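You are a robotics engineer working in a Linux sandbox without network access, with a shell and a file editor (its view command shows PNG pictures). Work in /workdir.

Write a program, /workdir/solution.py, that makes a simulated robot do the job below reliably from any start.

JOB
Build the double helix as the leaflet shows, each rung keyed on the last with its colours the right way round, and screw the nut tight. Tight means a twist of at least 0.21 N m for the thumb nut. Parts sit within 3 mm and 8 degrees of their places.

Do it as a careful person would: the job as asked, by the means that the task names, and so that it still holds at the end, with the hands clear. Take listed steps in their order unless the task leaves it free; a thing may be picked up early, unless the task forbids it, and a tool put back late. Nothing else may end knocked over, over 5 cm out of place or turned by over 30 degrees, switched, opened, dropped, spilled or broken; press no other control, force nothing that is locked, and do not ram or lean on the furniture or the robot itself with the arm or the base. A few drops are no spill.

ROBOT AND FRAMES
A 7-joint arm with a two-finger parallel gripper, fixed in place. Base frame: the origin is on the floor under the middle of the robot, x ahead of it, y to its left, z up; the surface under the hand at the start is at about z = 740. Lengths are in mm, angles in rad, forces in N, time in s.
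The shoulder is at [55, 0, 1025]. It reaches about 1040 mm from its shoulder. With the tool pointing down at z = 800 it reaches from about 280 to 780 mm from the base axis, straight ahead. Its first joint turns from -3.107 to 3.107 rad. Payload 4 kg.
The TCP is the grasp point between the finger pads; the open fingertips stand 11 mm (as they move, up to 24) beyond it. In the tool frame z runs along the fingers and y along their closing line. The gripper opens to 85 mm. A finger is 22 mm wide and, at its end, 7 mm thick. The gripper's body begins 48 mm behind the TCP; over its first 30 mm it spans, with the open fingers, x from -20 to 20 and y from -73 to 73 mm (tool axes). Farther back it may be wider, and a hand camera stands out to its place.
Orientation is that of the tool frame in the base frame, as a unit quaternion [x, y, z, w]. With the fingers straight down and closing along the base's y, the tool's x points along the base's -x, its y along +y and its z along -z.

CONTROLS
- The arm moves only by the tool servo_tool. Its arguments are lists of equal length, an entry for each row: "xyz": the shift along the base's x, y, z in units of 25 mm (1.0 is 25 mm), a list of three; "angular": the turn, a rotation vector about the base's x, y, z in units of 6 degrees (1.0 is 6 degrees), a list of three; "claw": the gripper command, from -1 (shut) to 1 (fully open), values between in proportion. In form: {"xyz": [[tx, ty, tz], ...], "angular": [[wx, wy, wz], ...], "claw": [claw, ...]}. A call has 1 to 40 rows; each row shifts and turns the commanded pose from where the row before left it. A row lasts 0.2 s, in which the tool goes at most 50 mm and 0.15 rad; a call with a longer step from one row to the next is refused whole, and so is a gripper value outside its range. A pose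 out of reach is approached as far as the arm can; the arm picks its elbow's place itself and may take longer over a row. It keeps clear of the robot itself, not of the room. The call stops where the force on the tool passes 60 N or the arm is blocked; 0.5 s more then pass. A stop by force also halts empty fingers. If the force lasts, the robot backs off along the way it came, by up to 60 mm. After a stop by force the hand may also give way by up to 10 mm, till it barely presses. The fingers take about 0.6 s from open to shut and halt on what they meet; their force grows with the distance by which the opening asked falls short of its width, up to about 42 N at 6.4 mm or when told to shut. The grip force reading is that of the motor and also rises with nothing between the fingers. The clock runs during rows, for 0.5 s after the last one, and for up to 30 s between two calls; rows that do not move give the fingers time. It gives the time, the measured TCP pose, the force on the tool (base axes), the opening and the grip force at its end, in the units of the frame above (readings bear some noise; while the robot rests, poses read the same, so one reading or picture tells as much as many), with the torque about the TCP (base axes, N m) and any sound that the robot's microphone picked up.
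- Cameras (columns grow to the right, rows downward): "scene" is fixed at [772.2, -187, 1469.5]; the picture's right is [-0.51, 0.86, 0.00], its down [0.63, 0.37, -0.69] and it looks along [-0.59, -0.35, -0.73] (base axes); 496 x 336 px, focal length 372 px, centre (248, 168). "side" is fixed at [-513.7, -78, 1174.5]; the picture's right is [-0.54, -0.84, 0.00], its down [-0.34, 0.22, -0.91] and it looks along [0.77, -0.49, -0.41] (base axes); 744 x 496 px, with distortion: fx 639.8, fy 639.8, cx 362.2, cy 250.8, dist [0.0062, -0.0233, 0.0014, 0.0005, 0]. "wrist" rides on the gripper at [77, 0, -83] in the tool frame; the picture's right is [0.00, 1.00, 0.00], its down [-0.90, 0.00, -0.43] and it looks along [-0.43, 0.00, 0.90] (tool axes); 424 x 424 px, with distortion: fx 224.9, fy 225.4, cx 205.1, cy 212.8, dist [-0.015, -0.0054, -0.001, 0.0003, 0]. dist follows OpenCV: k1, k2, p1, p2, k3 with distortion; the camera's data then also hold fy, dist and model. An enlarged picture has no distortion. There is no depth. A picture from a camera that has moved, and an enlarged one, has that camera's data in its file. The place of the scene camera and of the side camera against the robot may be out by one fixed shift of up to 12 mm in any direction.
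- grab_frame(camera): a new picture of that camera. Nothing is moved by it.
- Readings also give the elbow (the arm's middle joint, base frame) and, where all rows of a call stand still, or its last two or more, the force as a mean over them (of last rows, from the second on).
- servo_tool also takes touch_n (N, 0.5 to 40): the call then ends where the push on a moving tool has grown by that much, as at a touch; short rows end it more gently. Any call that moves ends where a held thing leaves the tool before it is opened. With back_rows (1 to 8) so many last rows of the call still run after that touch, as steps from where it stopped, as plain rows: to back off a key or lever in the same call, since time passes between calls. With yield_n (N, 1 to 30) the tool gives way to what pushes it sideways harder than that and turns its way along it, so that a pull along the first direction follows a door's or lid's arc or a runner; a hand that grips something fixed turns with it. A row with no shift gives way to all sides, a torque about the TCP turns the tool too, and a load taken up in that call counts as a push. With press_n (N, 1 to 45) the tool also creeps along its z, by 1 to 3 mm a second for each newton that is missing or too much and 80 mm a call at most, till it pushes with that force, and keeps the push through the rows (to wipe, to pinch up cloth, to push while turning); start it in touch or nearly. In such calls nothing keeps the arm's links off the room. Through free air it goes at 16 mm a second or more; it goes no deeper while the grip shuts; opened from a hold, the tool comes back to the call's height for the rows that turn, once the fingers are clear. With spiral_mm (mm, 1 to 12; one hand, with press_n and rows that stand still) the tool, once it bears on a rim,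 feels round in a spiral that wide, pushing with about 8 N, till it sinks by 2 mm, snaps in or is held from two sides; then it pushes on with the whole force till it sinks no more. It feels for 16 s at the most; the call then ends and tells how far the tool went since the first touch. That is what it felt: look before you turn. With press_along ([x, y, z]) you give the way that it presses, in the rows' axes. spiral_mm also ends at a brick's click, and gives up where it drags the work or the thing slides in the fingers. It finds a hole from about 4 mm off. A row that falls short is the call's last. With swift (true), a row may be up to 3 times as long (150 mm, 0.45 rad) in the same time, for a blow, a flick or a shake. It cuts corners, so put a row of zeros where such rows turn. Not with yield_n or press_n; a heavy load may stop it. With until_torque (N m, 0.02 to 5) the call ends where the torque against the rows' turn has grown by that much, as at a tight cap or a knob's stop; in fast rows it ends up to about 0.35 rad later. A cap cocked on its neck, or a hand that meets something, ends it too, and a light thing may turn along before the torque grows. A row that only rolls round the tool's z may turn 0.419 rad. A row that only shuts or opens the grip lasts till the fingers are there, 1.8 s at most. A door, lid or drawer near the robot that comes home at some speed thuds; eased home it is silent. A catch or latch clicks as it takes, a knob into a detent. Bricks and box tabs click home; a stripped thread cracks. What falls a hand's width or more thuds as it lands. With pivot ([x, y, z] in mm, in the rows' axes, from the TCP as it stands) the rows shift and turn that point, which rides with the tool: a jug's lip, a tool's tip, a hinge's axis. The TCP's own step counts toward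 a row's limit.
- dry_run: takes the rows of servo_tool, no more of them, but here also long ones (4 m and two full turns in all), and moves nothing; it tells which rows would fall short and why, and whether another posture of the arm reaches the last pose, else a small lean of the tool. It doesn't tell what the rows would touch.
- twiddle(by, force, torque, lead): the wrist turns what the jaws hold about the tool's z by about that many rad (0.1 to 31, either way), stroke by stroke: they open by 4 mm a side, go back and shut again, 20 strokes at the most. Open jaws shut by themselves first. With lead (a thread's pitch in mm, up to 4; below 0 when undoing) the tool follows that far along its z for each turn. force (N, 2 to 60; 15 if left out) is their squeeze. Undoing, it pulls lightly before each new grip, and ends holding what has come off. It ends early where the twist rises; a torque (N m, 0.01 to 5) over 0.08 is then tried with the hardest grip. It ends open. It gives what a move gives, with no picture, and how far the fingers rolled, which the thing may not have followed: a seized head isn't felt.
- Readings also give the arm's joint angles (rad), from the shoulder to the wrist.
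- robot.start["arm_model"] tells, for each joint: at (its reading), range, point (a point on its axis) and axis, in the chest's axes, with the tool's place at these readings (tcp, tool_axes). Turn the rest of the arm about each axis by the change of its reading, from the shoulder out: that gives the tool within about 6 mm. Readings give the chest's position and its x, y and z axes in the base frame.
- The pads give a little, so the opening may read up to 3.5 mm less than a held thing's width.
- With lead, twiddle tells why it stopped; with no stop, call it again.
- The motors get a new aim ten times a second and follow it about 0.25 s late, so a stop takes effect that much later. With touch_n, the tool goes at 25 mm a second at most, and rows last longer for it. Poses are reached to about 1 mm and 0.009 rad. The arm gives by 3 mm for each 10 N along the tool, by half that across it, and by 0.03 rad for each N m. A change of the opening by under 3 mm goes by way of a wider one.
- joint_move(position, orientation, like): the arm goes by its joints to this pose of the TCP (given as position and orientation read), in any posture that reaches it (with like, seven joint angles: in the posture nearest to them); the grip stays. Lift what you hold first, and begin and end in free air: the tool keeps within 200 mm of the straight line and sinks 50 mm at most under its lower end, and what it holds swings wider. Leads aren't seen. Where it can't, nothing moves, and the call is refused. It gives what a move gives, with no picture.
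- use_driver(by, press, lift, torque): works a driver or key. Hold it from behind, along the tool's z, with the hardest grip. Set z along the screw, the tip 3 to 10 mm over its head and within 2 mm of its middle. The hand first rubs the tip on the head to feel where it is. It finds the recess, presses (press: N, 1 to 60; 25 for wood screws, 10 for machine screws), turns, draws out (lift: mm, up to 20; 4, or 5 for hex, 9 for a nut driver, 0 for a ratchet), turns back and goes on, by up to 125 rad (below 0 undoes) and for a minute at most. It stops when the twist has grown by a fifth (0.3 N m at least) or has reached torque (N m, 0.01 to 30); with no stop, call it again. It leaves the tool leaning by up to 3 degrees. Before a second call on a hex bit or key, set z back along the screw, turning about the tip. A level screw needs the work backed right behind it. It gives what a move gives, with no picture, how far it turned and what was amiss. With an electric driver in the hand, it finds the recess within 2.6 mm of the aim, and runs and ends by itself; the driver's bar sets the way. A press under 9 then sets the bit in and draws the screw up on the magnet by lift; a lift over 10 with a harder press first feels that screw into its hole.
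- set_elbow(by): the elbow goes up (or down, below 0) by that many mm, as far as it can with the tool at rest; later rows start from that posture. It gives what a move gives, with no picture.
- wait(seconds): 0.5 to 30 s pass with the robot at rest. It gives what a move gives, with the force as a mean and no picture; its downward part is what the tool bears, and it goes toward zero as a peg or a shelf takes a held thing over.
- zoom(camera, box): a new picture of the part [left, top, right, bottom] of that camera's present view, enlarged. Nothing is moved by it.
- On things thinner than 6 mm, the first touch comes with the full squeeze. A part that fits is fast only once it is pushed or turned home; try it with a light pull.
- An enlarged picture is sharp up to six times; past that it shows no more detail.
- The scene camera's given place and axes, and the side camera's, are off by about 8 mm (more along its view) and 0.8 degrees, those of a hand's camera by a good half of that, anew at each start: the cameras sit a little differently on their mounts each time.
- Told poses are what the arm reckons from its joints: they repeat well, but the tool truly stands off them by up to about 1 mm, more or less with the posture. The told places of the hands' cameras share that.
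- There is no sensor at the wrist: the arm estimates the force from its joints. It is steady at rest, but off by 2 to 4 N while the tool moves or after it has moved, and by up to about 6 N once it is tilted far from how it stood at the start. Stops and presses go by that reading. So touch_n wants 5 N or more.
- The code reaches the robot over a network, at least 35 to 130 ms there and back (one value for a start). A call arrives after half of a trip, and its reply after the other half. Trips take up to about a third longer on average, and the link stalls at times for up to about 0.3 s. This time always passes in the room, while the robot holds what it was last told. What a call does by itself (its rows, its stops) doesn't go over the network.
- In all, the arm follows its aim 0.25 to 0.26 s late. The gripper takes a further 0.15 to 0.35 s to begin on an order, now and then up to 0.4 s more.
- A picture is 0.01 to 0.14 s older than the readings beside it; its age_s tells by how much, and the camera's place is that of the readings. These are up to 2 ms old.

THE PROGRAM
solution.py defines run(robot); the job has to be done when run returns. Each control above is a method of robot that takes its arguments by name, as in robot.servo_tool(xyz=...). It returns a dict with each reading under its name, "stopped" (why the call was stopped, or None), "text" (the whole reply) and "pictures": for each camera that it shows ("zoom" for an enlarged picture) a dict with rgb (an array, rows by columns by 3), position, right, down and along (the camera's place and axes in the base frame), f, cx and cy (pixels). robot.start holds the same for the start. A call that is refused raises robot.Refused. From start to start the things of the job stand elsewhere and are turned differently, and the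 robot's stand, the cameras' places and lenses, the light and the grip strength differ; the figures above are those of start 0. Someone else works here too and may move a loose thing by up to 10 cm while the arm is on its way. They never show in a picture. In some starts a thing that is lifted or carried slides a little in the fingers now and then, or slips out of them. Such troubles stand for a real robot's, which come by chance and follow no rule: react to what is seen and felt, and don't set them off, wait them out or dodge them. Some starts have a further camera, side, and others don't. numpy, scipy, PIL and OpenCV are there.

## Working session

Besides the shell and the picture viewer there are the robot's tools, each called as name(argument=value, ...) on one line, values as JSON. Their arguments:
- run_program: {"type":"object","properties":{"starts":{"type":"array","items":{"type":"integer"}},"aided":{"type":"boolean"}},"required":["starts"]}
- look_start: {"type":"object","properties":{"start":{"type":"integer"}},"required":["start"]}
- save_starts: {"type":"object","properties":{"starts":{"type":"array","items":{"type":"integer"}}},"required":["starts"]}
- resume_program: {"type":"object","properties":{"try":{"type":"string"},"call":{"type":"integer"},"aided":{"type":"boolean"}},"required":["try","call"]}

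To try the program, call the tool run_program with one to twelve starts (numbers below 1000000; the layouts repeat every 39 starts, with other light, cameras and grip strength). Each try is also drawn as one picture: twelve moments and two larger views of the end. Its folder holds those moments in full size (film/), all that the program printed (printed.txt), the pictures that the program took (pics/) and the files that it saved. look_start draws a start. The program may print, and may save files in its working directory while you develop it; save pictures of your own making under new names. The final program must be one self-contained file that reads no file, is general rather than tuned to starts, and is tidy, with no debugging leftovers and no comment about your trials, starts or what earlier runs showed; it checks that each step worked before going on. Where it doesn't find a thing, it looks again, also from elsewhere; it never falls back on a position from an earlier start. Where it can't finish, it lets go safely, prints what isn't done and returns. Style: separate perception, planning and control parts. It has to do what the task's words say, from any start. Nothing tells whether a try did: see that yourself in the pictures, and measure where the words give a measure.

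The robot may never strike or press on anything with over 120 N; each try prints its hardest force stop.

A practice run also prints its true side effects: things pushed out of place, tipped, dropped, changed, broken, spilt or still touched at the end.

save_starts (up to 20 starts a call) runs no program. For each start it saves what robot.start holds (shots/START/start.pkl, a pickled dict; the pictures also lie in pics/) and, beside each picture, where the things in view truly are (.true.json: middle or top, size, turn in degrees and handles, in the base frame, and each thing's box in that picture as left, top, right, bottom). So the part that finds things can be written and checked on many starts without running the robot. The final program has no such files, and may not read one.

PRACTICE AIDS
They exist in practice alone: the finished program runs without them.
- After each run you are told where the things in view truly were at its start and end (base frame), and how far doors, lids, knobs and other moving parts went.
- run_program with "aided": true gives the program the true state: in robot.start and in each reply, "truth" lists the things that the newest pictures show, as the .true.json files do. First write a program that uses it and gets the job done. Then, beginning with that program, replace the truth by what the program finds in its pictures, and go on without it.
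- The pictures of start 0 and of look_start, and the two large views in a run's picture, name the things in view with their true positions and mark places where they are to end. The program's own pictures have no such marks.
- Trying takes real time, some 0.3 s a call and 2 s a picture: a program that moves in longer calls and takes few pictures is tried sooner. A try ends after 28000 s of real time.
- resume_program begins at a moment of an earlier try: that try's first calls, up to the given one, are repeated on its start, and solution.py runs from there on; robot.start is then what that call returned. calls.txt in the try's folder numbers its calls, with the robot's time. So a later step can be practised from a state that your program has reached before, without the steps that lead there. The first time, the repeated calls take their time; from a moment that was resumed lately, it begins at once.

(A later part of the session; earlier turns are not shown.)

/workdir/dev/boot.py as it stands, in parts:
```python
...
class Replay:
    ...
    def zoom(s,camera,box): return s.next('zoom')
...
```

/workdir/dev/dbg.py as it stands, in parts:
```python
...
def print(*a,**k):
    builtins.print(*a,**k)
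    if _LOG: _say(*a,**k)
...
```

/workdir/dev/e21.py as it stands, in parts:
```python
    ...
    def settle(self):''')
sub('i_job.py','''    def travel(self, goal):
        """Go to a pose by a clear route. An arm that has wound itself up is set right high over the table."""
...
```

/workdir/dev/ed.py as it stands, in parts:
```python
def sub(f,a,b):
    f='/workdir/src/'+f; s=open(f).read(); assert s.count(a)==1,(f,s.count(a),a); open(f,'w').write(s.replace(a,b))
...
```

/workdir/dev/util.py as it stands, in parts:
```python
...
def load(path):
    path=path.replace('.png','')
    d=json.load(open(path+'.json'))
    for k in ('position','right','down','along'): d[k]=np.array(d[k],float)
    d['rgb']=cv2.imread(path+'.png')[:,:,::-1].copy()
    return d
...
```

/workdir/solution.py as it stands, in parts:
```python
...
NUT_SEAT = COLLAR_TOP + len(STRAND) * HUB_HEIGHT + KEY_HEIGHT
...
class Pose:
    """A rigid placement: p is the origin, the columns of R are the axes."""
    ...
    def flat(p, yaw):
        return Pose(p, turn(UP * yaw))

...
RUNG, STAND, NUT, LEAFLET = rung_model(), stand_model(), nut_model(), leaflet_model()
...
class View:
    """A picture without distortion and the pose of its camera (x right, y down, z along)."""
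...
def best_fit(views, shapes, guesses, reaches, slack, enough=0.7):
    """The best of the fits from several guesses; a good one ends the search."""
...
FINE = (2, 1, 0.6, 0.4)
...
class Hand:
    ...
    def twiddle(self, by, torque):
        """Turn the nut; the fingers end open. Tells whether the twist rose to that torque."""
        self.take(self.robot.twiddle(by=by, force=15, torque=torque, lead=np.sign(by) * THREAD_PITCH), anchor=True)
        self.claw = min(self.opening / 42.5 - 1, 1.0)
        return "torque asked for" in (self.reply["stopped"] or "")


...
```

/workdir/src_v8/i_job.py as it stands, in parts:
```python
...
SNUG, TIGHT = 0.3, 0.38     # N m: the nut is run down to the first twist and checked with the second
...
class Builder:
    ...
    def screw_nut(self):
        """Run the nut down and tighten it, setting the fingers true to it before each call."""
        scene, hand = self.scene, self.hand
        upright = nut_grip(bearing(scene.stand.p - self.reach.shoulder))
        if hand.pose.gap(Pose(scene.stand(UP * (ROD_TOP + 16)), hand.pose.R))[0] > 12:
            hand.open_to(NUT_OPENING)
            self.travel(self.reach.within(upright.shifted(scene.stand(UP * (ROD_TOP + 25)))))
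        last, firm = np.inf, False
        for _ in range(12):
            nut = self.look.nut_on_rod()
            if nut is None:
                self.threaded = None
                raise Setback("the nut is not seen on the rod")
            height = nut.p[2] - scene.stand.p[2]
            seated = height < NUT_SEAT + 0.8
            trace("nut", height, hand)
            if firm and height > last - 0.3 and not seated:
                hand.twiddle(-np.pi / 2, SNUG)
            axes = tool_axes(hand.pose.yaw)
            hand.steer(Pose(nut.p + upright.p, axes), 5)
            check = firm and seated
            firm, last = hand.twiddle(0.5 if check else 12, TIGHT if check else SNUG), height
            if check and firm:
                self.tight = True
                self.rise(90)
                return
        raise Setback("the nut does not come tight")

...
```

run_program(starts=[32,33,34,35,36,37,38,1234,20345,300456,7777,55555])

```text
start 32: the program ran to its end; ended at 1033 s after 675 calls; force stops 0; side effects: none; picture: runs/048_start32/film.png
truly, at the start (base frame, mm): helix stand middle [170.0, -527.0, 847.0], turned 177.0 degrees; red and yellow rung middle [295.0, -415.0, 753.0], turned -84.0 degrees; green and blue rung middle [-140.0, -535.0, 752.0], turned -94.0 degrees; red and yellow rung middle [45.0, -582.0, 753.0], turned -103.0 degrees; green and blue rung middle [491.0, -441.0, 753.0], turned 111.0 degrees; green and blue rung middle [52.0, -447.0, 753.0], turned -84.0 degrees; red and yellow rung middle [300.0, -594.0, 753.0], turned 98.0 degrees; green and blue rung middle [-14.0, -397.0, 753.0], turned 89.0 degrees; red and yellow rung middle [-44.0, -569.0, 753.0], turned -105.0 degrees; red and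 yellow rung middle [396.0, -640.0, 753.0], turned -88.0 degrees; green and blue rung middle [382.0, -471.0, 753.0], turned -90.0 degrees; thumb nut middle [458.0, -554.0, 749.0], turned -24.0 degrees
truly, at the end (base frame, mm): helix stand middle [170.0, -527.0, 847.0], turned 177.0 degrees; red and yellow rung middle [171.0, -528.0, 812.0], turned 69.0 degrees; green and blue rung middle [170.0, -528.0, 846.0], turned 141.0 degrees; red and yellow rung middle [170.0, -528.0, 914.0], turned 105.0 degrees; green and blue rung middle [170.0, -528.0, 829.0], turned 105.0 degrees; green and blue rung middle [170.0, -528.0, 795.0], turned -147.0 degrees; red and yellow rung middle [171.0, -528.0, 778.0], turned 178.0 degrees; green and blue rung middle [170.0, -527.0, 880.0], turned 33.0 degrees; red and yellow rung middle [170.0, -528.0, 897.0], turned -111.0 degrees; red and yellow rung middle [170.0, -527.0, 863.0], turned -3.0 degrees; green and blue rung middle [170.0, -528.0, 931.0], turned -39.0 degrees; thumb nut middle [170.0, -527.0, 949.0], turned -70.0 degrees; helix leaflet middle [136.0, -877.0, 873.0], turned 169.0 degrees
Setback: the fingers have closed: the red and yellow rung is out of them.
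Setback: the green and blue rung is not as it was seen.
Done: all rungs sit in their places and the nut is tight.

start 33: the program ran to its end; ended at 800 s after 524 calls; force stops 0; side effects: none; picture: runs/048_start33/film.png
truly, at the start (base frame, mm): helix stand middle [169.0, -545.0, 847.0], turned -86.0 degrees; red and yellow rung middle [303.0, -447.0, 753.0], turned -102.0 degrees; green and blue rung middle [-130.0, -461.0, 752.0], turned 62.0 degrees; red and yellow rung middle [41.0, -584.0, 753.0], turned -93.0 degrees; green and blue rung middle [468.0, -503.0, 753.0], turned 89.0 degrees; green and blue rung middle [34.0, -431.0, 753.0], turned -99.0 degrees; red and yellow rung middle [301.0, -598.0, 753.0], turned 78.0 degrees; green and blue rung middle [-42.0, -445.0, 753.0], turned 89.0 degrees; red and yellow rung middle [-79.0, -637.0, 753.0], turned -92.0 degrees; red and yellow rung middle [385.0, -600.0, 753.0], turned -87.0 degrees; green and blue rung middle [379.0, -438.0, 753.0], turned -87.0 degrees; thumb nut middle [511.0, -623.0, 749.0], turned -171.0 degrees; helix leaflet middle [204.0, -822.0, 873.0], turned -165.0 degrees
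truly, at the end (base frame, mm): helix stand middle [169.0, -545.0, 847.0], turned -86.0 degrees; red and yellow rung middle [169.0, -545.0, 812.0], turned 166.0 degrees; green and blue rung middle [170.0, -546.0, 795.0], turned -50.0 degrees; red and yellow rung middle [169.0, -545.0, 914.0], turned -158.0 degrees; green and blue rung middle [169.0, -546.0, 931.0], turned 57.0 degrees; green and blue rung middle [169.0, -546.0, 880.0], turned 129.0 degrees; red and yellow rung middle [170.0, -546.0, 863.0], turned 93.0 degrees; green and blue rung middle [170.0, -545.0, 846.0], turned -123.0 degrees; red and yellow rung middle [170.0, -546.0, 778.0], turned -86.0 degrees; red and yellow rung middle [169.0, -546.0, 897.0], turned -15.0 degrees; green and blue rung middle [169.0, -545.0, 829.0], turned -159.0 degrees; thumb nut middle [169.0, -545.0, 949.0], turned 163.0 degrees; helix leaflet middle [204.0, -822.0, 873.0], turned -165.0 degrees
Done: all rungs sit in their places and the nut is tight.

start 34: the program ran to its end; ended at 842 s after 497 calls; force stops 0; side effects: none; picture: runs/048_start34/film.png
truly, at the start (base frame, mm): helix stand middle [170.0, -529.0, 847.0], turned 165.0 degrees; red and yellow rung middle [303.0, -439.0, 753.0], turned -95.0 degrees; green and blue rung middle [-139.0, -572.0, 753.0], turned 78.0 degrees; red and yellow rung middle [36.0, -615.0, 753.0], turned -96.0 degrees; green and blue rung middle [469.0, -415.0, 753.0], turned 110.0 degrees; green and blue rung middle [28.0, -480.0, 753.0], turned -86.0 degrees; red and yellow rung middle [296.0, -590.0, 753.0], turned 92.0 degrees; green and blue rung middle [-38.0, -446.0, 753.0], turned 93.0 degrees; red and yellow rung middle [-49.0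, -581.0, 753.0], turned -81.0 degrees; red and yellow rung middle [400.0, -587.0, 753.0], turned -101.0 degrees; green and blue rung middle [383.0, -396.0, 753.0], turned -92.0 degrees; thumb nut middle [575.0, -554.0, 749.0], turned 64.0 degrees
truly, at the end (base frame, mm): helix stand middle [170.0, -529.0, 847.0], turned 165.0 degrees; red and yellow rung middle [170.0, -529.0, 914.0], turned 93.0 degrees; green and blue rung middle [169.0, -529.0, 880.0], turned 21.0 degrees; red and yellow rung middle [169.0, -529.0, 812.0], turned 57.0 degrees; green and blue rung middle [170.0, -529.0, 846.0], turned 129.0 degrees; green and blue rung middle [170.0, -529.0, 795.0], turned -159.0 degrees; red and yellow rung middle [170.0, -529.0, 778.0], turned 165.0 degrees; green and blue rung middle [170.0, -529.0, 931.0], turned -52.0 degrees; red and yellow rung middle [169.0, -529.0, 897.0], turned -124.0 degrees; red and yellow rung middle [170.0, -529.0, 863.0], turned -15.0 degrees; green and blue rung middle [170.0, -529.0, 829.0], turned 93.0 degrees; thumb nut middle [170.0, -529.0, 949.0], turned -41.0 degrees; helix leaflet middle [232.0, -884.0, 873.0], turned -163.0 degrees
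Done: all rungs sit in their places and the nut is tight.

start 35: the program ran to its end; ended at 783 s after 524 calls; force stops 0; side effects: none; picture: runs/048_start35/film.png
truly, at the start (base frame, mm): helix stand middle [434.0, -286.0, 847.0], turned -131.0 degrees; red and yellow rung middle [420.0, -75.0, 753.0], turned -58.0 degrees; green and blue rung middle [223.0, -472.0, 753.0], turned 127.0 degrees; red and yellow rung middle [347.0, -373.0, 753.0], turned -46.0 degrees; green and blue rung middle [585.0, 25.0, 753.0], turned 141.0 degrees; green and blue rung middle [270.0, -216.0, 753.0], turned -29.0 degrees; red and yellow rung middle [523.0, -202.0, 753.0], turned 142.0 degrees; green and blue rung middle [130.0, -297.0, 753.0], turned 147.0 degrees; red and yellow rung middle [277.0, -418.0, 753.0], turned -52.0 degrees; red and yellow rung middle [596.0, -115.0, 753.0], turned -28.0 degrees; green and blue rung middle [455.0, 16.0, 753.0], turned -32.0 degrees; thumb nut middle [701.0, 26.0, 749.0], turned 69.0 degrees; helix leaflet middle [683.0, -361.0, 873.0], turned -144.0 degrees; short thermometer middle [878.0, 91.0, 848.0], turned -135.0 degrees
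truly, at the end (base frame, mm): helix stand middle [434.0, -286.0, 847.0], turned -131.0 degrees; red and yellow rung middle [434.0, -286.0, 778.0], turned -131.0 degrees; green and blue rung middle [434.0, -286.0, 931.0], turned 13.0 degrees; red and yellow rung middle [434.0, -286.0, 897.0], turned -59.0 degrees; green and blue rung middle [435.0, -286.0, 829.0], turned 157.0 degrees; green and blue rung middle [434.0, -285.0, 795.0], turned -95.0 degrees; red and yellow rung middle [434.0, -286.0, 812.0], turned 121.0 degrees; green and blue rung middle [434.0, -286.0, 880.0], turned 85.0 degrees; red and yellow rung middle [434.0, -286.0, 863.0], turned 49.0 degrees; red and yellow rung middle [434.0, -286.0, 914.0], turned 156.0 degrees; green and blue rung middle [434.0, -286.0, 846.0], turned -167.0 degrees; thumb nut middle [434.0, -286.0, 949.0], turned -23.0 degrees; helix leaflet middle [683.0, -361.0, 873.0], turned -144.0 degrees
Done: all rungs sit in their places and the nut is tight.

start 36: the program ran to its end; ended at 4384 s after 1188 calls; force stops 0; side effects: none; picture: runs/048_start36/film.png
truly, at the start (base frame, mm): helix stand middle [222.0, -443.0, 847.0], turned -21.0 degrees; red and yellow rung middle [411.0, -417.0, 753.0], turned -88.0 degrees; green and blue rung middle [-95.0, -432.0, 752.0], turned -171.0 degrees; red and yellow rung middle [83.0, -531.0, 753.0], turned -100.0 degrees; green and blue rung middle [562.0, -366.0, 752.0], turned -93.0 degrees; green and blue rung middle [79.0, -385.0, 753.0], turned -83.0 degrees; red and yellow rung middle [358.0, -554.0, 753.0], turned 82.0 degrees; green and blue rung middle [10.0, -395.0, 753.0], turned 92.0 degrees; red and yellow rung middle [-38.0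, -563.0, 753.0], turned -83.0 degrees; red and yellow rung middle [479.0, -556.0, 753.0], turned -105.0 degrees; green and blue rung middle [485.0, -371.0, 753.0], turned 94.0 degrees; thumb nut middle [625.0, -511.0, 749.0], turned -56.0 degrees
truly, at the end (base frame, mm): helix stand middle [223.0, -442.0, 847.0], turned -21.0 degrees; red and yellow rung middle [223.0, -442.0, 863.0], turned 159.0 degrees; green and blue rung middle [223.0, -441.0, 880.0], turned -166.0 degrees; red and yellow rung middle [223.0, -441.0, 812.0], turned -129.0 degrees; green and blue rung middle [223.0, -442.0, 931.0], turned 121.0 degrees; green and blue rung middle [223.0, -441.0, 846.0], turned -57.0 degrees; red and yellow rung middle [222.0, -442.0, 778.0], turned -21.0 degrees; green and blue rung middle [223.0, -441.0, 795.0], turned 15.0 degrees; red and yellow rung middle [223.0, -442.0, 914.0], turned -94.0 degrees; red and yellow rung middle [223.0, -442.0, 897.0], turned 50.0 degrees; green and blue rung middle [223.0, -442.0, 829.0], turned -93.0 degrees; thumb nut middle [223.0, -442.0, 949.0], turned -129.0 degrees; helix leaflet middle [111.0, -750.0, 873.0], turned 180.0 degrees
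Setback: the fingers met something over the green and blue rung.
Setback: the nut does not come tight.
Setback: the nut does not come tight.
Setback: the nut does not come tight.
Setback: the nut does not come tight.
Setback: the nut does not come tight.
Setback: the nut does not come tight.
Setback: the nut does not come tight.
Setback: the nut does not come tight.
Setback: the nut does not come tight.
Setback: the nut does not come tight.
Setback: the nut does not come tight.
Setback: the nut does not come tight.
Setback: the nut does not come tight.
Not done: 0 rungs are not in place and the nut is not tight.

start 37: the program ran to its end; ended at 839 s after 499 calls; force stops 0; side effects: none; picture: runs/048_start37/film.png
truly, at the start (base frame, mm): helix stand middle [122.0, -512.0, 847.0], turned 32.0 degrees; red and yellow rung middle [266.0, -488.0, 753.0], turned -93.0 degrees; green and blue rung middle [-185.0, -552.0, 752.0], turned -63.0 degrees; red and yellow rung middle [1.0, -694.0, 753.0], turned -85.0 degrees; green and blue rung middle [456.0, -580.0, 752.0], turned -78.0 degrees; green and blue rung middle [-27.0, -511.0, 753.0], turned -90.0 degrees; red and yellow rung middle [174.0, -687.0, 753.0], turned 87.0 degrees; green and blue rung middle [-90.0, -495.0, 753.0], turned 92.0 degrees; red and yellow rung middle [-89.0, -658.0, 753.0], turned -103.0 degrees; red and yellow rung middle [279.0, -697.0, 753.0], turned -91.0 degrees; green and blue rung middle [361.0, -543.0, 753.0], turned -100.0 degrees; thumb nut middle [431.0, -729.0, 749.0], turned -39.0 degrees
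truly, at the end (base frame, mm): helix stand middle [122.0, -512.0, 847.0], turned 32.0 degrees; red and yellow rung middle [122.0, -513.0, 897.0], turned 104.0 degrees; green and blue rung middle [122.0, -513.0, 795.0], turned 68.0 degrees; red and yellow rung middle [122.0, -512.0, 863.0], turned -148.0 degrees; green and blue rung middle [122.0, -512.0, 846.0], turned -4.0 degrees; green and blue rung middle [122.0, -512.0, 931.0], turned 176.0 degrees; red and yellow rung middle [122.0, -512.0, 778.0], turned 32.0 degrees; green and blue rung middle [122.0, -513.0, 880.0], turned -112.0 degrees; red and yellow rung middle [122.0, -513.0, 914.0], turned -40.0 degrees; red and yellow rung middle [122.0, -512.0, 812.0], turned -75.0 degrees; green and blue rung middle [122.0, -512.0, 829.0], turned -40.0 degrees; thumb nut middle [122.0, -512.0, 949.0], turned 4.0 degrees
Done: all rungs sit in their places and the nut is tight.

start 38: the program ran to its end; ended at 1415 s after 866 calls; force stops 0; side effects: none; picture: runs/048_start38/film.png
truly, at the start (base frame, mm): helix stand middle [548.0, -442.0, 847.0], turned 34.0 degrees; red and yellow rung middle [457.0, -237.0, 753.0], turned -35.0 degrees; green and blue rung middle [229.0, -578.0, 753.0], turned 126.0 degrees; red and yellow rung middle [427.0, -506.0, 753.0], turned -40.0 degrees; green and blue rung middle [669.0, -102.0, 753.0], turned 116.0 degrees; green and blue rung middle [352.0, -345.0, 752.0], turned 145.0 degrees; red and yellow rung middle [646.0, -355.0, 753.0], turned 137.0 degrees; green and blue rung middle [262.0, -454.0, 753.0], turned 109.0 degrees; red and yellow rung middle [351.0, -575.0, 753.0], turned -55.0 degrees; red and yellow rung middle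 [659.0, -245.0, 753.0], turned -30.0 degrees; green and blue rung middle [536.0, -106.0, 753.0], turned -61.0 degrees; thumb nut middle [797.0, -295.0, 749.0], turned -134.0 degrees
truly, at the end (base frame, mm): helix stand middle [548.0, -442.0, 847.0], turned 34.0 degrees; red and yellow rung middle [548.0, -442.0, 914.0], turned -38.0 degrees; green and blue rung middle [548.0, -442.0, 931.0], turned 178.0 degrees; red and yellow rung middle [548.0, -441.0, 897.0], turned 106.0 degrees; green and blue rung middle [548.0, -442.0, 880.0], turned -110.0 degrees; green and blue rung middle [548.0, -442.0, 846.0], turned -3.0 degrees; red and yellow rung middle [548.0, -442.0, 863.0], turned -146.0 degrees; green and blue rung middle [548.0, -442.0, 829.0], turned -39.0 degrees; red and yellow rung middle [548.0, -442.0, 812.0], turned -74.0 degrees; red and yellow rung middle [548.0, -442.0, 778.0], turned 34.0 degrees; green and blue rung middle [548.0, -442.0, 795.0], turned 70.0 degrees; thumb nut middle [548.0, -442.0, 949.0], turned -163.0 degrees; helix leaflet middle [650.0, -677.0, 873.0], turned -125.0 degrees
Setback: the fingers have closed: the blue and green rung is out of them.
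Setback: the green and blue rung is not as it was seen.
Setback: the fingers have closed: the blue and green rung is out of them.
Setback: the fingers have closed: the red and yellow rung is out of them.
Setback: the red and yellow rung is not as it was seen.
Done: all rungs sit in their places and the nut is tight.

start 1234: the program ran to its end; ended at 840 s after 539 calls; force stops 0; side effects: none; picture: runs/048_start1234/film.png
truly, at the start (base frame, mm): helix stand middle [132.0, -541.0, 847.0], turned -179.0 degrees; red and yellow rung middle [268.0, -519.0, 753.0], turned -90.0 degrees; green and blue rung middle [-184.0, -521.0, 753.0], turned 83.0 degrees; red and yellow rung middle [3.0, -679.0, 753.0], turned -78.0 degrees; green and blue rung middle [442.0, -444.0, 753.0], turned 90.0 degrees; green and blue rung middle [-10.0, -510.0, 753.0], turned -97.0 degrees; red and yellow rung middle [195.0, -695.0, 752.0], turned 86.0 degrees; green and blue rung middle [-94.0, -417.0, 753.0], turned 88.0 degrees; red and yellow rung middle [-99.0, -657.0, 753.0], turned -117.0 degrees; red and yellow rung middle [324.0, -671.0, 753.0], turned -119.0 degrees; green and blue rung middle [370.0, -440.0, 753.0], turned -83.0 degrees; thumb nut middle [442.0, -558.0, 749.0], turned -129.0 degrees
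truly, at the end (base frame, mm): helix stand middle [132.0, -541.0, 847.0], turned -179.0 degrees; red and yellow rung middle [132.0, -542.0, 812.0], turned 73.0 degrees; green and blue rung middle [132.0, -542.0, 829.0], turned 109.0 degrees; red and yellow rung middle [132.0, -541.0, 863.0], turned 1.0 degrees; green and blue rung middle [132.0, -542.0, 846.0], turned 145.0 degrees; green and blue rung middle [132.0, -542.0, 795.0], turned -143.0 degrees; red and yellow rung middle [132.0, -542.0, 914.0], turned 108.0 degrees; green and blue rung middle [132.0, -542.0, 931.0], turned -35.0 degrees; red and yellow rung middle [132.0, -542.0, 897.0], turned -107.0 degrees; red and yellow rung middle [133.0, -541.0, 778.0], turned -179.0 degrees; green and blue rung middle [132.0, -542.0, 880.0], turned 37.0 degrees; thumb nut middle [132.0, -541.0, 949.0], turned 158.0 degrees; helix leaflet middle [166.0, -869.0, 873.0], turned -179.0 degrees
Setback: the fingers did not close on the red and yellow rung.
Done: all rungs sit in their places and the nut is tight.

start 20345: the program ran to its end; ended at 788 s after 517 calls; force stops 0; side effects: none; picture: runs/048_start20345/film.png
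truly, at the start (base frame, mm): helix stand middle [157.0, -394.0, 847.0], turned 100.0 degrees; red and yellow rung middle [296.0, -350.0, 753.0], turned -86.0 degrees; green and blue rung middle [-138.0, -429.0, 752.0], turned -89.0 degrees; red and yellow rung middle [113.0, -551.0, 753.0], turned -76.0 degrees; green and blue rung middle [481.0, -499.0, 753.0], turned 77.0 degrees; green and blue rung middle [32.0, -377.0, 753.0], turned -85.0 degrees; red and yellow rung middle [291.0, -549.0, 753.0], turned 83.0 degrees; green and blue rung middle [-51.0, -393.0, 753.0], turned 83.0 degrees; red and yellow rung middle [-45.0, -570.0, 753.0], turned -78.0 degrees; red and yellow rung middle [374.0, -540.0, 753.0], turned -106.0 degrees; green and blue rung middle [387.0, -362.0, 753.0], turned -68.0 degrees; thumb nut middle [508.0, -637.0, 749.0], turned -44.0 degrees; helix leaflet middle [256.0, -777.0, 873.0], turned 179.0 degrees
truly, at the end (base frame, mm): helix stand middle [158.0, -394.0, 847.0], turned 100.0 degrees; red and yellow rung middle [158.0, -394.0, 812.0], turned -9.0 degrees; green and blue rung middle [157.0, -395.0, 846.0], turned 64.0 degrees; red and yellow rung middle [158.0, -394.0, 914.0], turned 28.0 degrees; green and blue rung middle [158.0, -394.0, 795.0], turned 136.0 degrees; green and blue rung middle [158.0, -394.0, 931.0], turned -117.0 degrees; red and yellow rung middle [158.0, -395.0, 863.0], turned -80.0 degrees; green and blue rung middle [157.0, -394.0, 880.0], turned -44.0 degrees; red and yellow rung middle [157.0, -394.0, 897.0], turned 171.0 degrees; red and yellow rung middle [158.0, -395.0, 778.0], turned 100.0 degrees; green and blue rung middle [158.0, -395.0, 829.0], turned 28.0 degrees; thumb nut middle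 [158.0, -394.0, 949.0], turned -86.0 degrees
Done: all rungs sit in their places and the nut is tight.

start 300456: the program ran to its end; ended at 804 s after 496 calls; force stops 0; side effects: none; picture: runs/048_start300456/film.png
truly, at the start (base frame, mm): helix stand middle [178.0, -559.0, 847.0], turned -75.0 degrees; red and yellow rung middle [282.0, -351.0, 752.0], turned 82.0 degrees; green and blue rung middle [-152.0, -507.0, 752.0], turned -149.0 degrees; red and yellow rung middle [23.0, -546.0, 753.0], turned -89.0 degrees; green and blue rung middle [550.0, -512.0, 753.0], turned -74.0 degrees; green and blue rung middle [176.0, -363.0, 753.0], turned -20.0 degrees; red and yellow rung middle [311.0, -576.0, 753.0], turned 95.0 degrees; green and blue rung middle [18.0, -367.0, 753.0], turned 120.0 degrees; red and yellow rung middle [-45.0, -586.0, 753.0], turned -98.0 degrees; red and yellow rung middle [402.0, -553.0, 753.0], turned -86.0 degrees; green and blue rung middle [417.0, -370.0, 753.0], turned -81.0 degrees; thumb nut middle [375.0, -681.0, 749.0], turned 58.0 degrees
truly, at the end (base frame, mm): helix stand middle [178.0, -560.0, 847.0], turned -75.0 degrees; red and yellow rung middle [178.0, -560.0, 778.0], turned -73.0 degrees; green and blue rung middle [178.0, -560.0, 846.0], turned -112.0 degrees; red and yellow rung middle [178.0, -560.0, 863.0], turned 105.0 degrees; green and blue rung middle [177.0, -560.0, 829.0], turned -147.0 degrees; green and blue rung middle [178.0, -560.0, 931.0], turned 68.0 degrees; red and yellow rung middle [178.0, -560.0, 812.0], turned 177.0 degrees; green and blue rung middle [177.0, -560.0, 795.0], turned -38.0 degrees; red and yellow rung middle [177.0, -560.0,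 914.0], turned -148.0 degrees; red and yellow rung middle [178.0, -560.0, 897.0], turned -4.0 degrees; green and blue rung middle [178.0, -560.0, 880.0], turned 142.0 degrees; thumb nut middle [178.0, -560.0, 949.0], turned -10.0 degrees; helix leaflet middle [68.0, -816.0, 873.0], turned 166.0 degrees
Done: all rungs sit in their places and the nut is tight.

start 7777: the program ran to its end; ended at 785 s after 503 calls; force stops 0; side effects: none; picture: runs/048_start7777/film.png
truly, at the start (base frame, mm): helix stand middle [220.0, -411.0, 847.0], turned -69.0 degrees; red and yellow rung middle [359.0, -431.0, 753.0], turned -92.0 degrees; green and blue rung middle [-95.0, -592.0, 753.0], turned 82.0 degrees; red and yellow rung middle [135.0, -596.0, 753.0], turned -116.0 degrees; green and blue rung middle [524.0, -430.0, 753.0], turned 119.0 degrees; green and blue rung middle [85.0, -445.0, 753.0], turned -88.0 degrees; red and yellow rung middle [268.0, -609.0, 753.0], turned 66.0 degrees; green and blue rung middle [-7.0, -416.0, 753.0], turned 88.0 degrees; red and yellow rung middle [-7.0, -583.0, 753.0], turned -81.0 degrees; red and yellow rung middle [443.0, -581.0, 753.0], turned -85.0 degrees; green and blue rung middle [435.0, -445.0, 753.0], turned -94.0 degrees; thumb nut middle [525.0, -602.0, 749.0], turned -113.0 degrees
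truly, at the end (base frame, mm): helix stand middle [220.0, -411.0, 847.0], turned -69.0 degrees; red and yellow rung middle [220.0, -411.0, 897.0], turned 2.0 degrees; green and blue rung middle [220.0, -412.0, 931.0], turned 74.0 degrees; red and yellow rung middle [220.0, -412.0, 812.0], turned -177.0 degrees; green and blue rung middle [220.0, -412.0, 880.0], turned 146.0 degrees; green and blue rung middle [221.0, -411.0, 795.0], turned -34.0 degrees; red and yellow rung middle [220.0, -412.0, 778.0], turned -70.0 degrees; green and blue rung middle [220.0, -412.0, 829.0], turned -141.0 degrees; red and yellow rung middle [220.0, -412.0, 914.0], turned -141.0 degrees; red and yellow rung middle [220.0, -412.0, 863.0], turned 111.0 degrees; green and blue rung middle [220.0, -411.0, 846.0], turned -105.0 degrees; thumb nut middle [220.0, -411.0, 949.0], turned 175.0 degrees
Done: all rungs sit in their places and the nut is tight.

start 55555: the program ran to its end; ended at 1635 s after 986 calls; force stops 0; side effects: none; picture: runs/048_start55555/film.png
truly, at the start (base frame, mm): helix stand middle [174.0, -595.0, 847.0], turned -6.0 degrees; red and yellow rung middle [300.0, -472.0, 753.0], turned -89.0 degrees; green and blue rung middle [-139.0, -635.0, 753.0], turned 71.0 degrees; red and yellow rung middle [51.0, -644.0, 753.0], turned -82.0 degrees; green and blue rung middle [483.0, -459.0, 753.0], turned 107.0 degrees; green and blue rung middle [37.0, -510.0, 753.0], turned -86.0 degrees; red and yellow rung middle [296.0, -631.0, 753.0], turned 92.0 degrees; green and blue rung middle [-63.0, -493.0, 753.0], turned 94.0 degrees; red and yellow rung middle [-24.0, -702.0, 753.0], turned -92.0 degrees; red and yellow rung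 middle [420.0, -634.0, 753.0], turned -83.0 degrees; green and blue rung middle [402.0, -478.0, 753.0], turned -89.0 degrees; thumb nut middle [549.0, -568.0, 749.0], turned 166.0 degrees
truly, at the end (base frame, mm): helix stand middle [174.0, -595.0, 847.0], turned -6.0 degrees; red and yellow rung middle [174.0, -595.0, 863.0], turned 173.0 degrees; green and blue rung middle [174.0, -596.0, 931.0], turned 138.0 degrees; red and yellow rung middle [174.0, -595.0, 914.0], turned -78.0 degrees; green and blue rung middle [175.0, -595.0, 880.0], turned -150.0 degrees; green and blue rung middle [174.0, -595.0, 795.0], turned 30.0 degrees; red and yellow rung middle [174.0, -596.0, 778.0], turned -6.0 degrees; green and blue rung middle [175.0, -595.0, 846.0], turned -41.0 degrees; red and yellow rung middle [174.0, -596.0, 897.0], turned 66.0 degrees; red and yellow rung middle [174.0, -596.0, 812.0], turned -114.0 degrees; green and blue rung middle [174.0, -596.0, 829.0], turned -77.0 degrees; thumb nut middle [174.0, -595.0, 949.0], turned 51.0 degrees; helix leaflet middle [281.0, -858.0, 873.0], turned -171.0 degrees
Setback: the fingers have closed: the yellow and red rung is out of them.
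Setback: the red and yellow rung is not as it was seen.
Setback: the red and yellow rung is not as it was seen.
Done: all rungs sit in their places and the nut is tight.
```

```bash
cd /workdir; ls runs/048_start36 runs/048_start36/film; grep -n "twiddle" runs/048_start36/calls.txt | head -24 | cut -c1-420; echo; grep -n "twiddle" runs/048_start35/calls.txt | cut -c1-420; cat src/h_control.py | sed -n 60,123p; grep -n "def nut_on_rod" -A28 src/f_look.py
```

```text
runs/048_start36:
calls.txt
film
film.png
pics
printed.txt
solution.py

runs/048_start36/film:
00_0s.png
01_186s.png
02_336s.png
03_495s.png
04_622s.png
05_999s.png
06_1552s.png
07_1922s.png
08_2390s.png
09_2955s.png
10_3641s.png
11_4384s.png
590:590 725.2 s twiddle
593:593 775.6 s twiddle
596:596 835.9 s twiddle
599:599 880.3 s twiddle
602:602 892.8 s twiddle
604:604 908.0 s twiddle
606:606 926.2 s twiddle
608:608 937.9 s twiddle
610:610 950.3 s twiddle
612:612 962.1 s twiddle
614:614 974.7 s twiddle
616:616 986.5 s twiddle
618:618 998.9 s twiddle
620:620 1010.6 s twiddle
622:622 1023.3 s twiddle
624:624 1035.9 s twiddle
626:626 1048.3 s twiddle
628:628 1060.0 s twiddle
630:630 1072.4 s twiddle
632:632 1084.5 s twiddle
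634:634 1097.0 s twiddle
637:637 1109.8 s twiddle
639:639 1121.5 s twiddle
641:641 1133.9 s twiddle

511:511 596.7 s twiddle
514:514 656.3 s twiddle
517:517 716.7 s twiddle
520:520 769.0 s twiddle
523:523 781.7 s twiddle
            return True
        if "row's line" in (self.reply["stopped"] or ""):
            way = pose.p - start.p
            share = (self.pose.p - start.p) @ way / max(way @ way, 1e-9)
            spin = np.clip(share, 0, 1) * rotvec(pose.R @ start.R.T)
            self.aim = Pose(start.p + share * way, turn(spin) @ start.R)
        return False

    def change_posture(self, joints):
        """Keep the pose, but hold it with joint angles like these."""
        try:
            self.take(self.robot.joint_move(position=self.reply["position"], orientation=self.reply["orientation"],
                                            like=list(map(float, joints))), anchor=True)
        except self.robot.Refused as refusal:
            print(f"The arm keeps its posture: {refusal}")

    def raise_elbow(self):
        self.take(self.robot.set_elbow(by=400), anchor=True)

    def settle(self):
        self.take(self.robot.wait(seconds=0.6), anchor=True)

    def open_to(self, opening):
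        self.claw = float(np.clip(opening / 42.5 - 1, -1, 1))
        still = [[0.0, 0.0, 0.0]] * 2
        self.take(self.robot.servo_tool(xyz=still, angular=still, claw=[self.claw] * 2))

    def shut(self):
        self.open_to(0)

    def twiddle(self, by, torque):
        """Turn the nut; the fingers end open. Tells whether the twist rose to that torque."""
        self.take(self.robot.twiddle(by=by, force=15, torque=torque, lead=np.sign(by) * THREAD_PITCH), anchor=True)
        self.claw = min(self.opening / 42.5 - 1, 1.0)
        return "torque asked for" in (self.reply["stopped"] or "")


class Eyes:
    """Takes pictures; those of the wrist camera come with the calibrated mount and the fingers' outline."""

    def __init__(self, robot, hand):
        self.robot, self.hand = robot, hand
        self.mount, self.calibrated = Pose(), False
        self.first = View(robot.start["pictures"]["wrist"])
        self.camera = hand.pose.inv() @ self.first.told

    def wrist_view(self, picture, screens):
        fingers = finger_screens(self.hand.opening, 1.0 if self.calibrated else 9.0)
        return View(picture, self.mount, [(fingers, self.hand.pose), *screens])

    def frame(self, camera="wrist", screens=()):
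        picture = self.robot.grab_frame(camera=camera)["pictures"][camera]
        return self.wrist_view(picture, screens) if camera == "wrist" else View(picture)

    def close_up(self, points, margin, screens=()):
        """An enlarged picture of the wrist camera around the points, with `margin` mm to spare."""
        local = (self.hand.pose @ self.camera @ self.mount).inv()(np.atleast_2d(points))
        uv, spare = self.first.pixels(local), margin * self.first.f / np.maximum(local[:, 2:], 30)
        low, high = (uv - spare).min(0), (uv + spare).max(0)
        size = np.array(self.first.rgb.shape[1::-1])
        side = np.clip((high - low).max(), size.max() / 6, size.min())
        corner = np.clip((low + high - side) / 2, 0, size - side)
        box = np.clip([*corner, *(corner + side)], 0, size.max()).round(1).tolist()
        return self.wrist_view(self.robot.zoom(camera="wrist", box=box)["pictures"]["zoom"], screens)
208:    def nut_on_rod(self):
209-        """The pose of the nut on the thread, or None."""
210-        stand = self.scene.stand
211-        view = self.eyes.close_up(stand(UP * (NUT_SEAT + 14)), 32)
212-        guesses = [Pose.flat(stand(UP * (NUT_SEAT + z)), yaw) for z in (3, 0, 7) for yaw in (0, 0.17, -0.17)]
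213-        pose, q = best_fit([view], NUT, guesses, (3,) + FINE, (1, 1, 10, 0.03, 0.03, 0.3), 0.9)
214-        trace("nut on rod", q, stand.inv() @ pose)
215-        return pose if q > 0.68 else None
```

View /workdir/runs/048_start36/film.png

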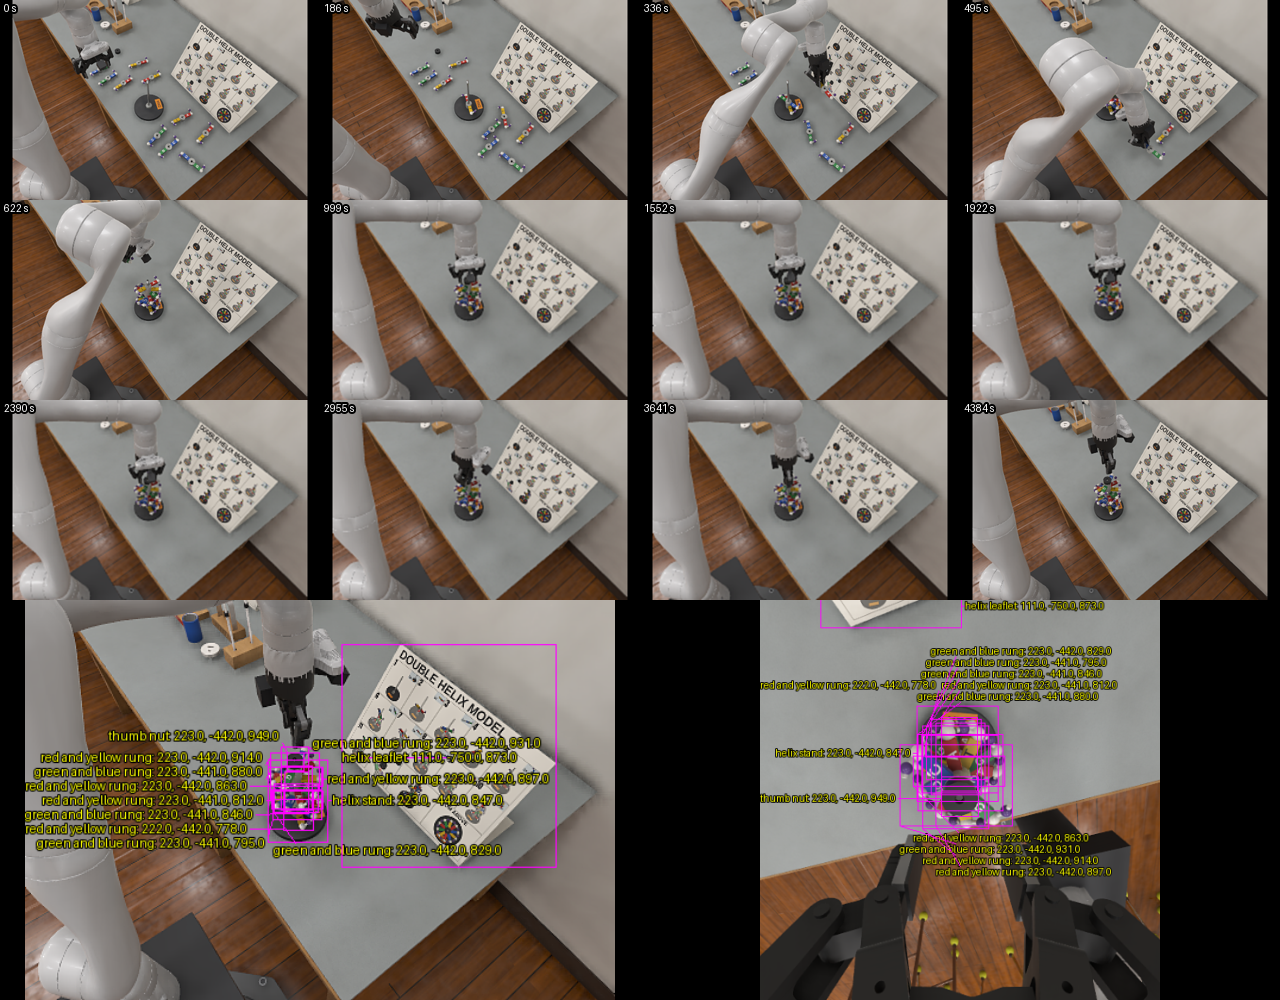

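```bash
cd /workdir; for d in runs/048_*; do echo $d $(stat -c %y $d/pics/000_wrist.png 2>/dev/null | cut -c12-19) $(stat -c %y $d/printed.txt | cut -c12-19) $(ls $d/pics/*.png | wc -l); done; nproc; sed -n 585,612p runs/048_start36/calls.txt; tail -8 runs/048_start36/calls.txt; python - <<'E'
import glob,json,numpy as np
for d in sorted(glob.glob('/workdir/runs/048_*')):
    fs=sorted(glob.glob(d+'/pics/*zoom.json'),key=lambda f:int(f.split('/')[-1].split('_')[0]))
    z=[json.load(open(f))['position'][2] for f in fs[-(175 if d.endswith('t36') else 4):]]
    print(d[-10:],np.round(z[:40],1), np.round(z[-5:],1) if len(z)>5 else '')
E
```

```text
runs/048_start1234 00:00:00 05:19:41 219
runs/048_start20345 00:00:00 05:18:56 204
runs/048_start300456 00:00:00 05:19:24 203
runs/048_start32 00:00:00 05:23:39 267
runs/048_start33 00:00:00 05:19:41 207
runs/048_start34 00:00:00 05:19:59 202
runs/048_start35 00:00:00 05:18:40 211
runs/048_start36 00:00:00 07:14:19 390
runs/048_start37 00:00:00 05:19:25 203
runs/048_start38 00:00:00 05:31:02 330
runs/048_start55555 00:00:00 05:36:10 370
runs/048_start7777 00:00:00 05:18:48 202
2
585 689.3 s zoom
586 690.0 s servo_tool
587 690.8 s servo_tool
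588 692.1 s servo_tool
589 692.1 s zoom
590 725.2 s twiddle
591 725.3 s zoom
592 726.0 s servo_tool
593 775.6 s twiddle
594 775.7 s zoom
595 776.5 s servo_tool
596 835.9 s twiddle
597 835.9 s zoom
598 836.7 s servo_tool
599 880.3 s twiddle
600 880.3 s zoom
601 881.1 s servo_tool
602 892.8 s twiddle
603 892.8 s zoom
604 908.0 s twiddle
605 908.8 s servo_tool
606 926.2 s twiddle
607 926.2 s zoom
608 937.9 s twiddle
609 938.6 s servo_tool
610 950.3 s twiddle
611 950.4 s zoom
612 962.1 s twiddle
1181 4340.0 s twiddle
1182 4340.7 s servo_tool
1183 4352.0 s twiddle
1184 4352.1 s zoom
1185 4367.7 s twiddle
1186 4368.4 s servo_tool
1187 4383.0 s twiddle
1188 4384.3 s servo_tool
_start1234 [1056.4 1054.1 1052.2 1051. ] 
start20345 [1048.6 1047.5 1048.7 1046.9] 
tart300456 [1052.1 1052.3 1048.6 1048.4] 
48_start32 [1054.4 1052.8 1050.5 1050.5] 
48_start33 [1054.9 1054.1 1050.8 1048.6] 
48_start34 [1055.2 1054.  1051.  1048.9] 
48_start35 [1056.6 1053.4 1052.9 1050.4] 
48_start36 [1077.8 1077.8 1046.8 1023.3 1023.2 1008.6  998.6 1042.7  920.5  892.4
  920.3  904.3  878.8 1108.2 1108.2 1108.2 1108.2 1075.6 1056.4 1057.4
 1056.8 1055.4 1052.1 1050.1 1050.3 1051.8 1050.6 1050.2 1050.5 1049.8
 1050.9 1049.8 1050.2 1050.  1050.9 1050.5 1050.7 1050.2 1050.5 1052. ] [1050.9 1050.7 1049.9 1050.7 1049.2]
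48_start37 [1055.1 1053.4 1050.3 1048.3] 
48_start38 [1055.6 1052.1 1051.5 1049.1] 
start55555 [1054.8 1053.6 1051.8 1050.1] 
_start7777 [1055.2 1051.5 1050.5 1048.6] 
```

```bash
cd /workdir; cat > dev/e24.py <<'E'
from ed import *
sub('i_job.py','''        """Run the nut down and tighten it, setting the fingers true to it before each call."""
''','''        """Run the nut down and tighten it, setting the fingers true to it before each call.

        A nut that comes firm above its seat is backed off. If it comes firm there again, its height gets some leeway.
        """
''')
sub('i_job.py','''        last, firm = np.inf, False
''','''        last, firm, leeway = np.inf, False, 0.8
''')
sub('i_job.py','''            seated = height < NUT_SEAT + 0.8
''','''            seated = height < NUT_SEAT + leeway
''')
sub('i_job.py','''                hand.twiddle(-np.pi / 2, SNUG)
''','''                hand.twiddle(-np.pi / 2, SNUG)
                leeway = min(leeway + 1, 2.8)
''')
E
PYTHONPATH=dev python dev/e24.py; dev/final.sh; cp solution.py final_v3.py; diff final_v2.py solution.py; awk 'length>120' solution.py; for d in runs/041_*; do echo -n "$(tail -1 $d/calls.txt | cut -d' ' -f2) "; done; echo; python - <<'E'
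exec(open('/workdir/dev/boot.py').read())
d='/workdir/runs/048_start36/pics/'
fs=sorted(glob.glob(d+'*zoom.png'),key=lambda f:int(f.split('/')[-1].split('_')[0]))
for f in fs[-152:-146]+fs[-3:]:
    v=View(load(f))
    g=[Pose.flat((223,-442,940+z),yaw) for z in (0,3) for yaw in (0,.17,-.17)]
    pose,q=best_fit([v],NUT,g,(5,3)+FINE,(5,5,10,0.03,0.03,0.3),0.9); print(f[-14:],round(q,2),pose.p.round(1))
E
```

```text
2365c2365,2368
<         """Run the nut down and tighten it, setting the fingers true to it before each call."""
---
>         """Run the nut down and tighten it, setting the fingers true to it before each call.
> 
>         A nut that comes firm above its seat is backed off. If it comes firm there again, its height gets some leeway.
>         """
2371c2374
<         last, firm = np.inf, False
---
>         last, firm, leeway = np.inf, False, 0.8
2378c2381
<             seated = height < NUT_SEAT + 0.8
---
>             seated = height < NUT_SEAT + leeway
2380a2384
>                 leeway = min(leeway + 1, 2.8)
797.2 833.5 837.9 849.8 770.8 780.9 1053.6 701.5 1502.9 799.9 841.9 799.5 
s/633_zoom.png 0.2 [ 223.9 -443.7  939.9]
s/637_zoom.png 0.21 [ 221.1 -442.1  940.4]
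s/642_zoom.png 0.23 [ 222.  -443.   943.3]
s/646_zoom.png 0.2 [ 226.2 -445.1  938.2]
s/651_zoom.png 0.19 [ 220.5 -441.9  941. ]
s/655_zoom.png 0.21 [ 218.7 -439.9  946.2]
/1235_zoom.png 0.52 [ 217.9 -444.6  951.6]
/1239_zoom.png 0.34 [ 217.8 -448.8  955.7]
/1243_zoom.png 0.24 [ 219.9 -446.7  950.6]
```

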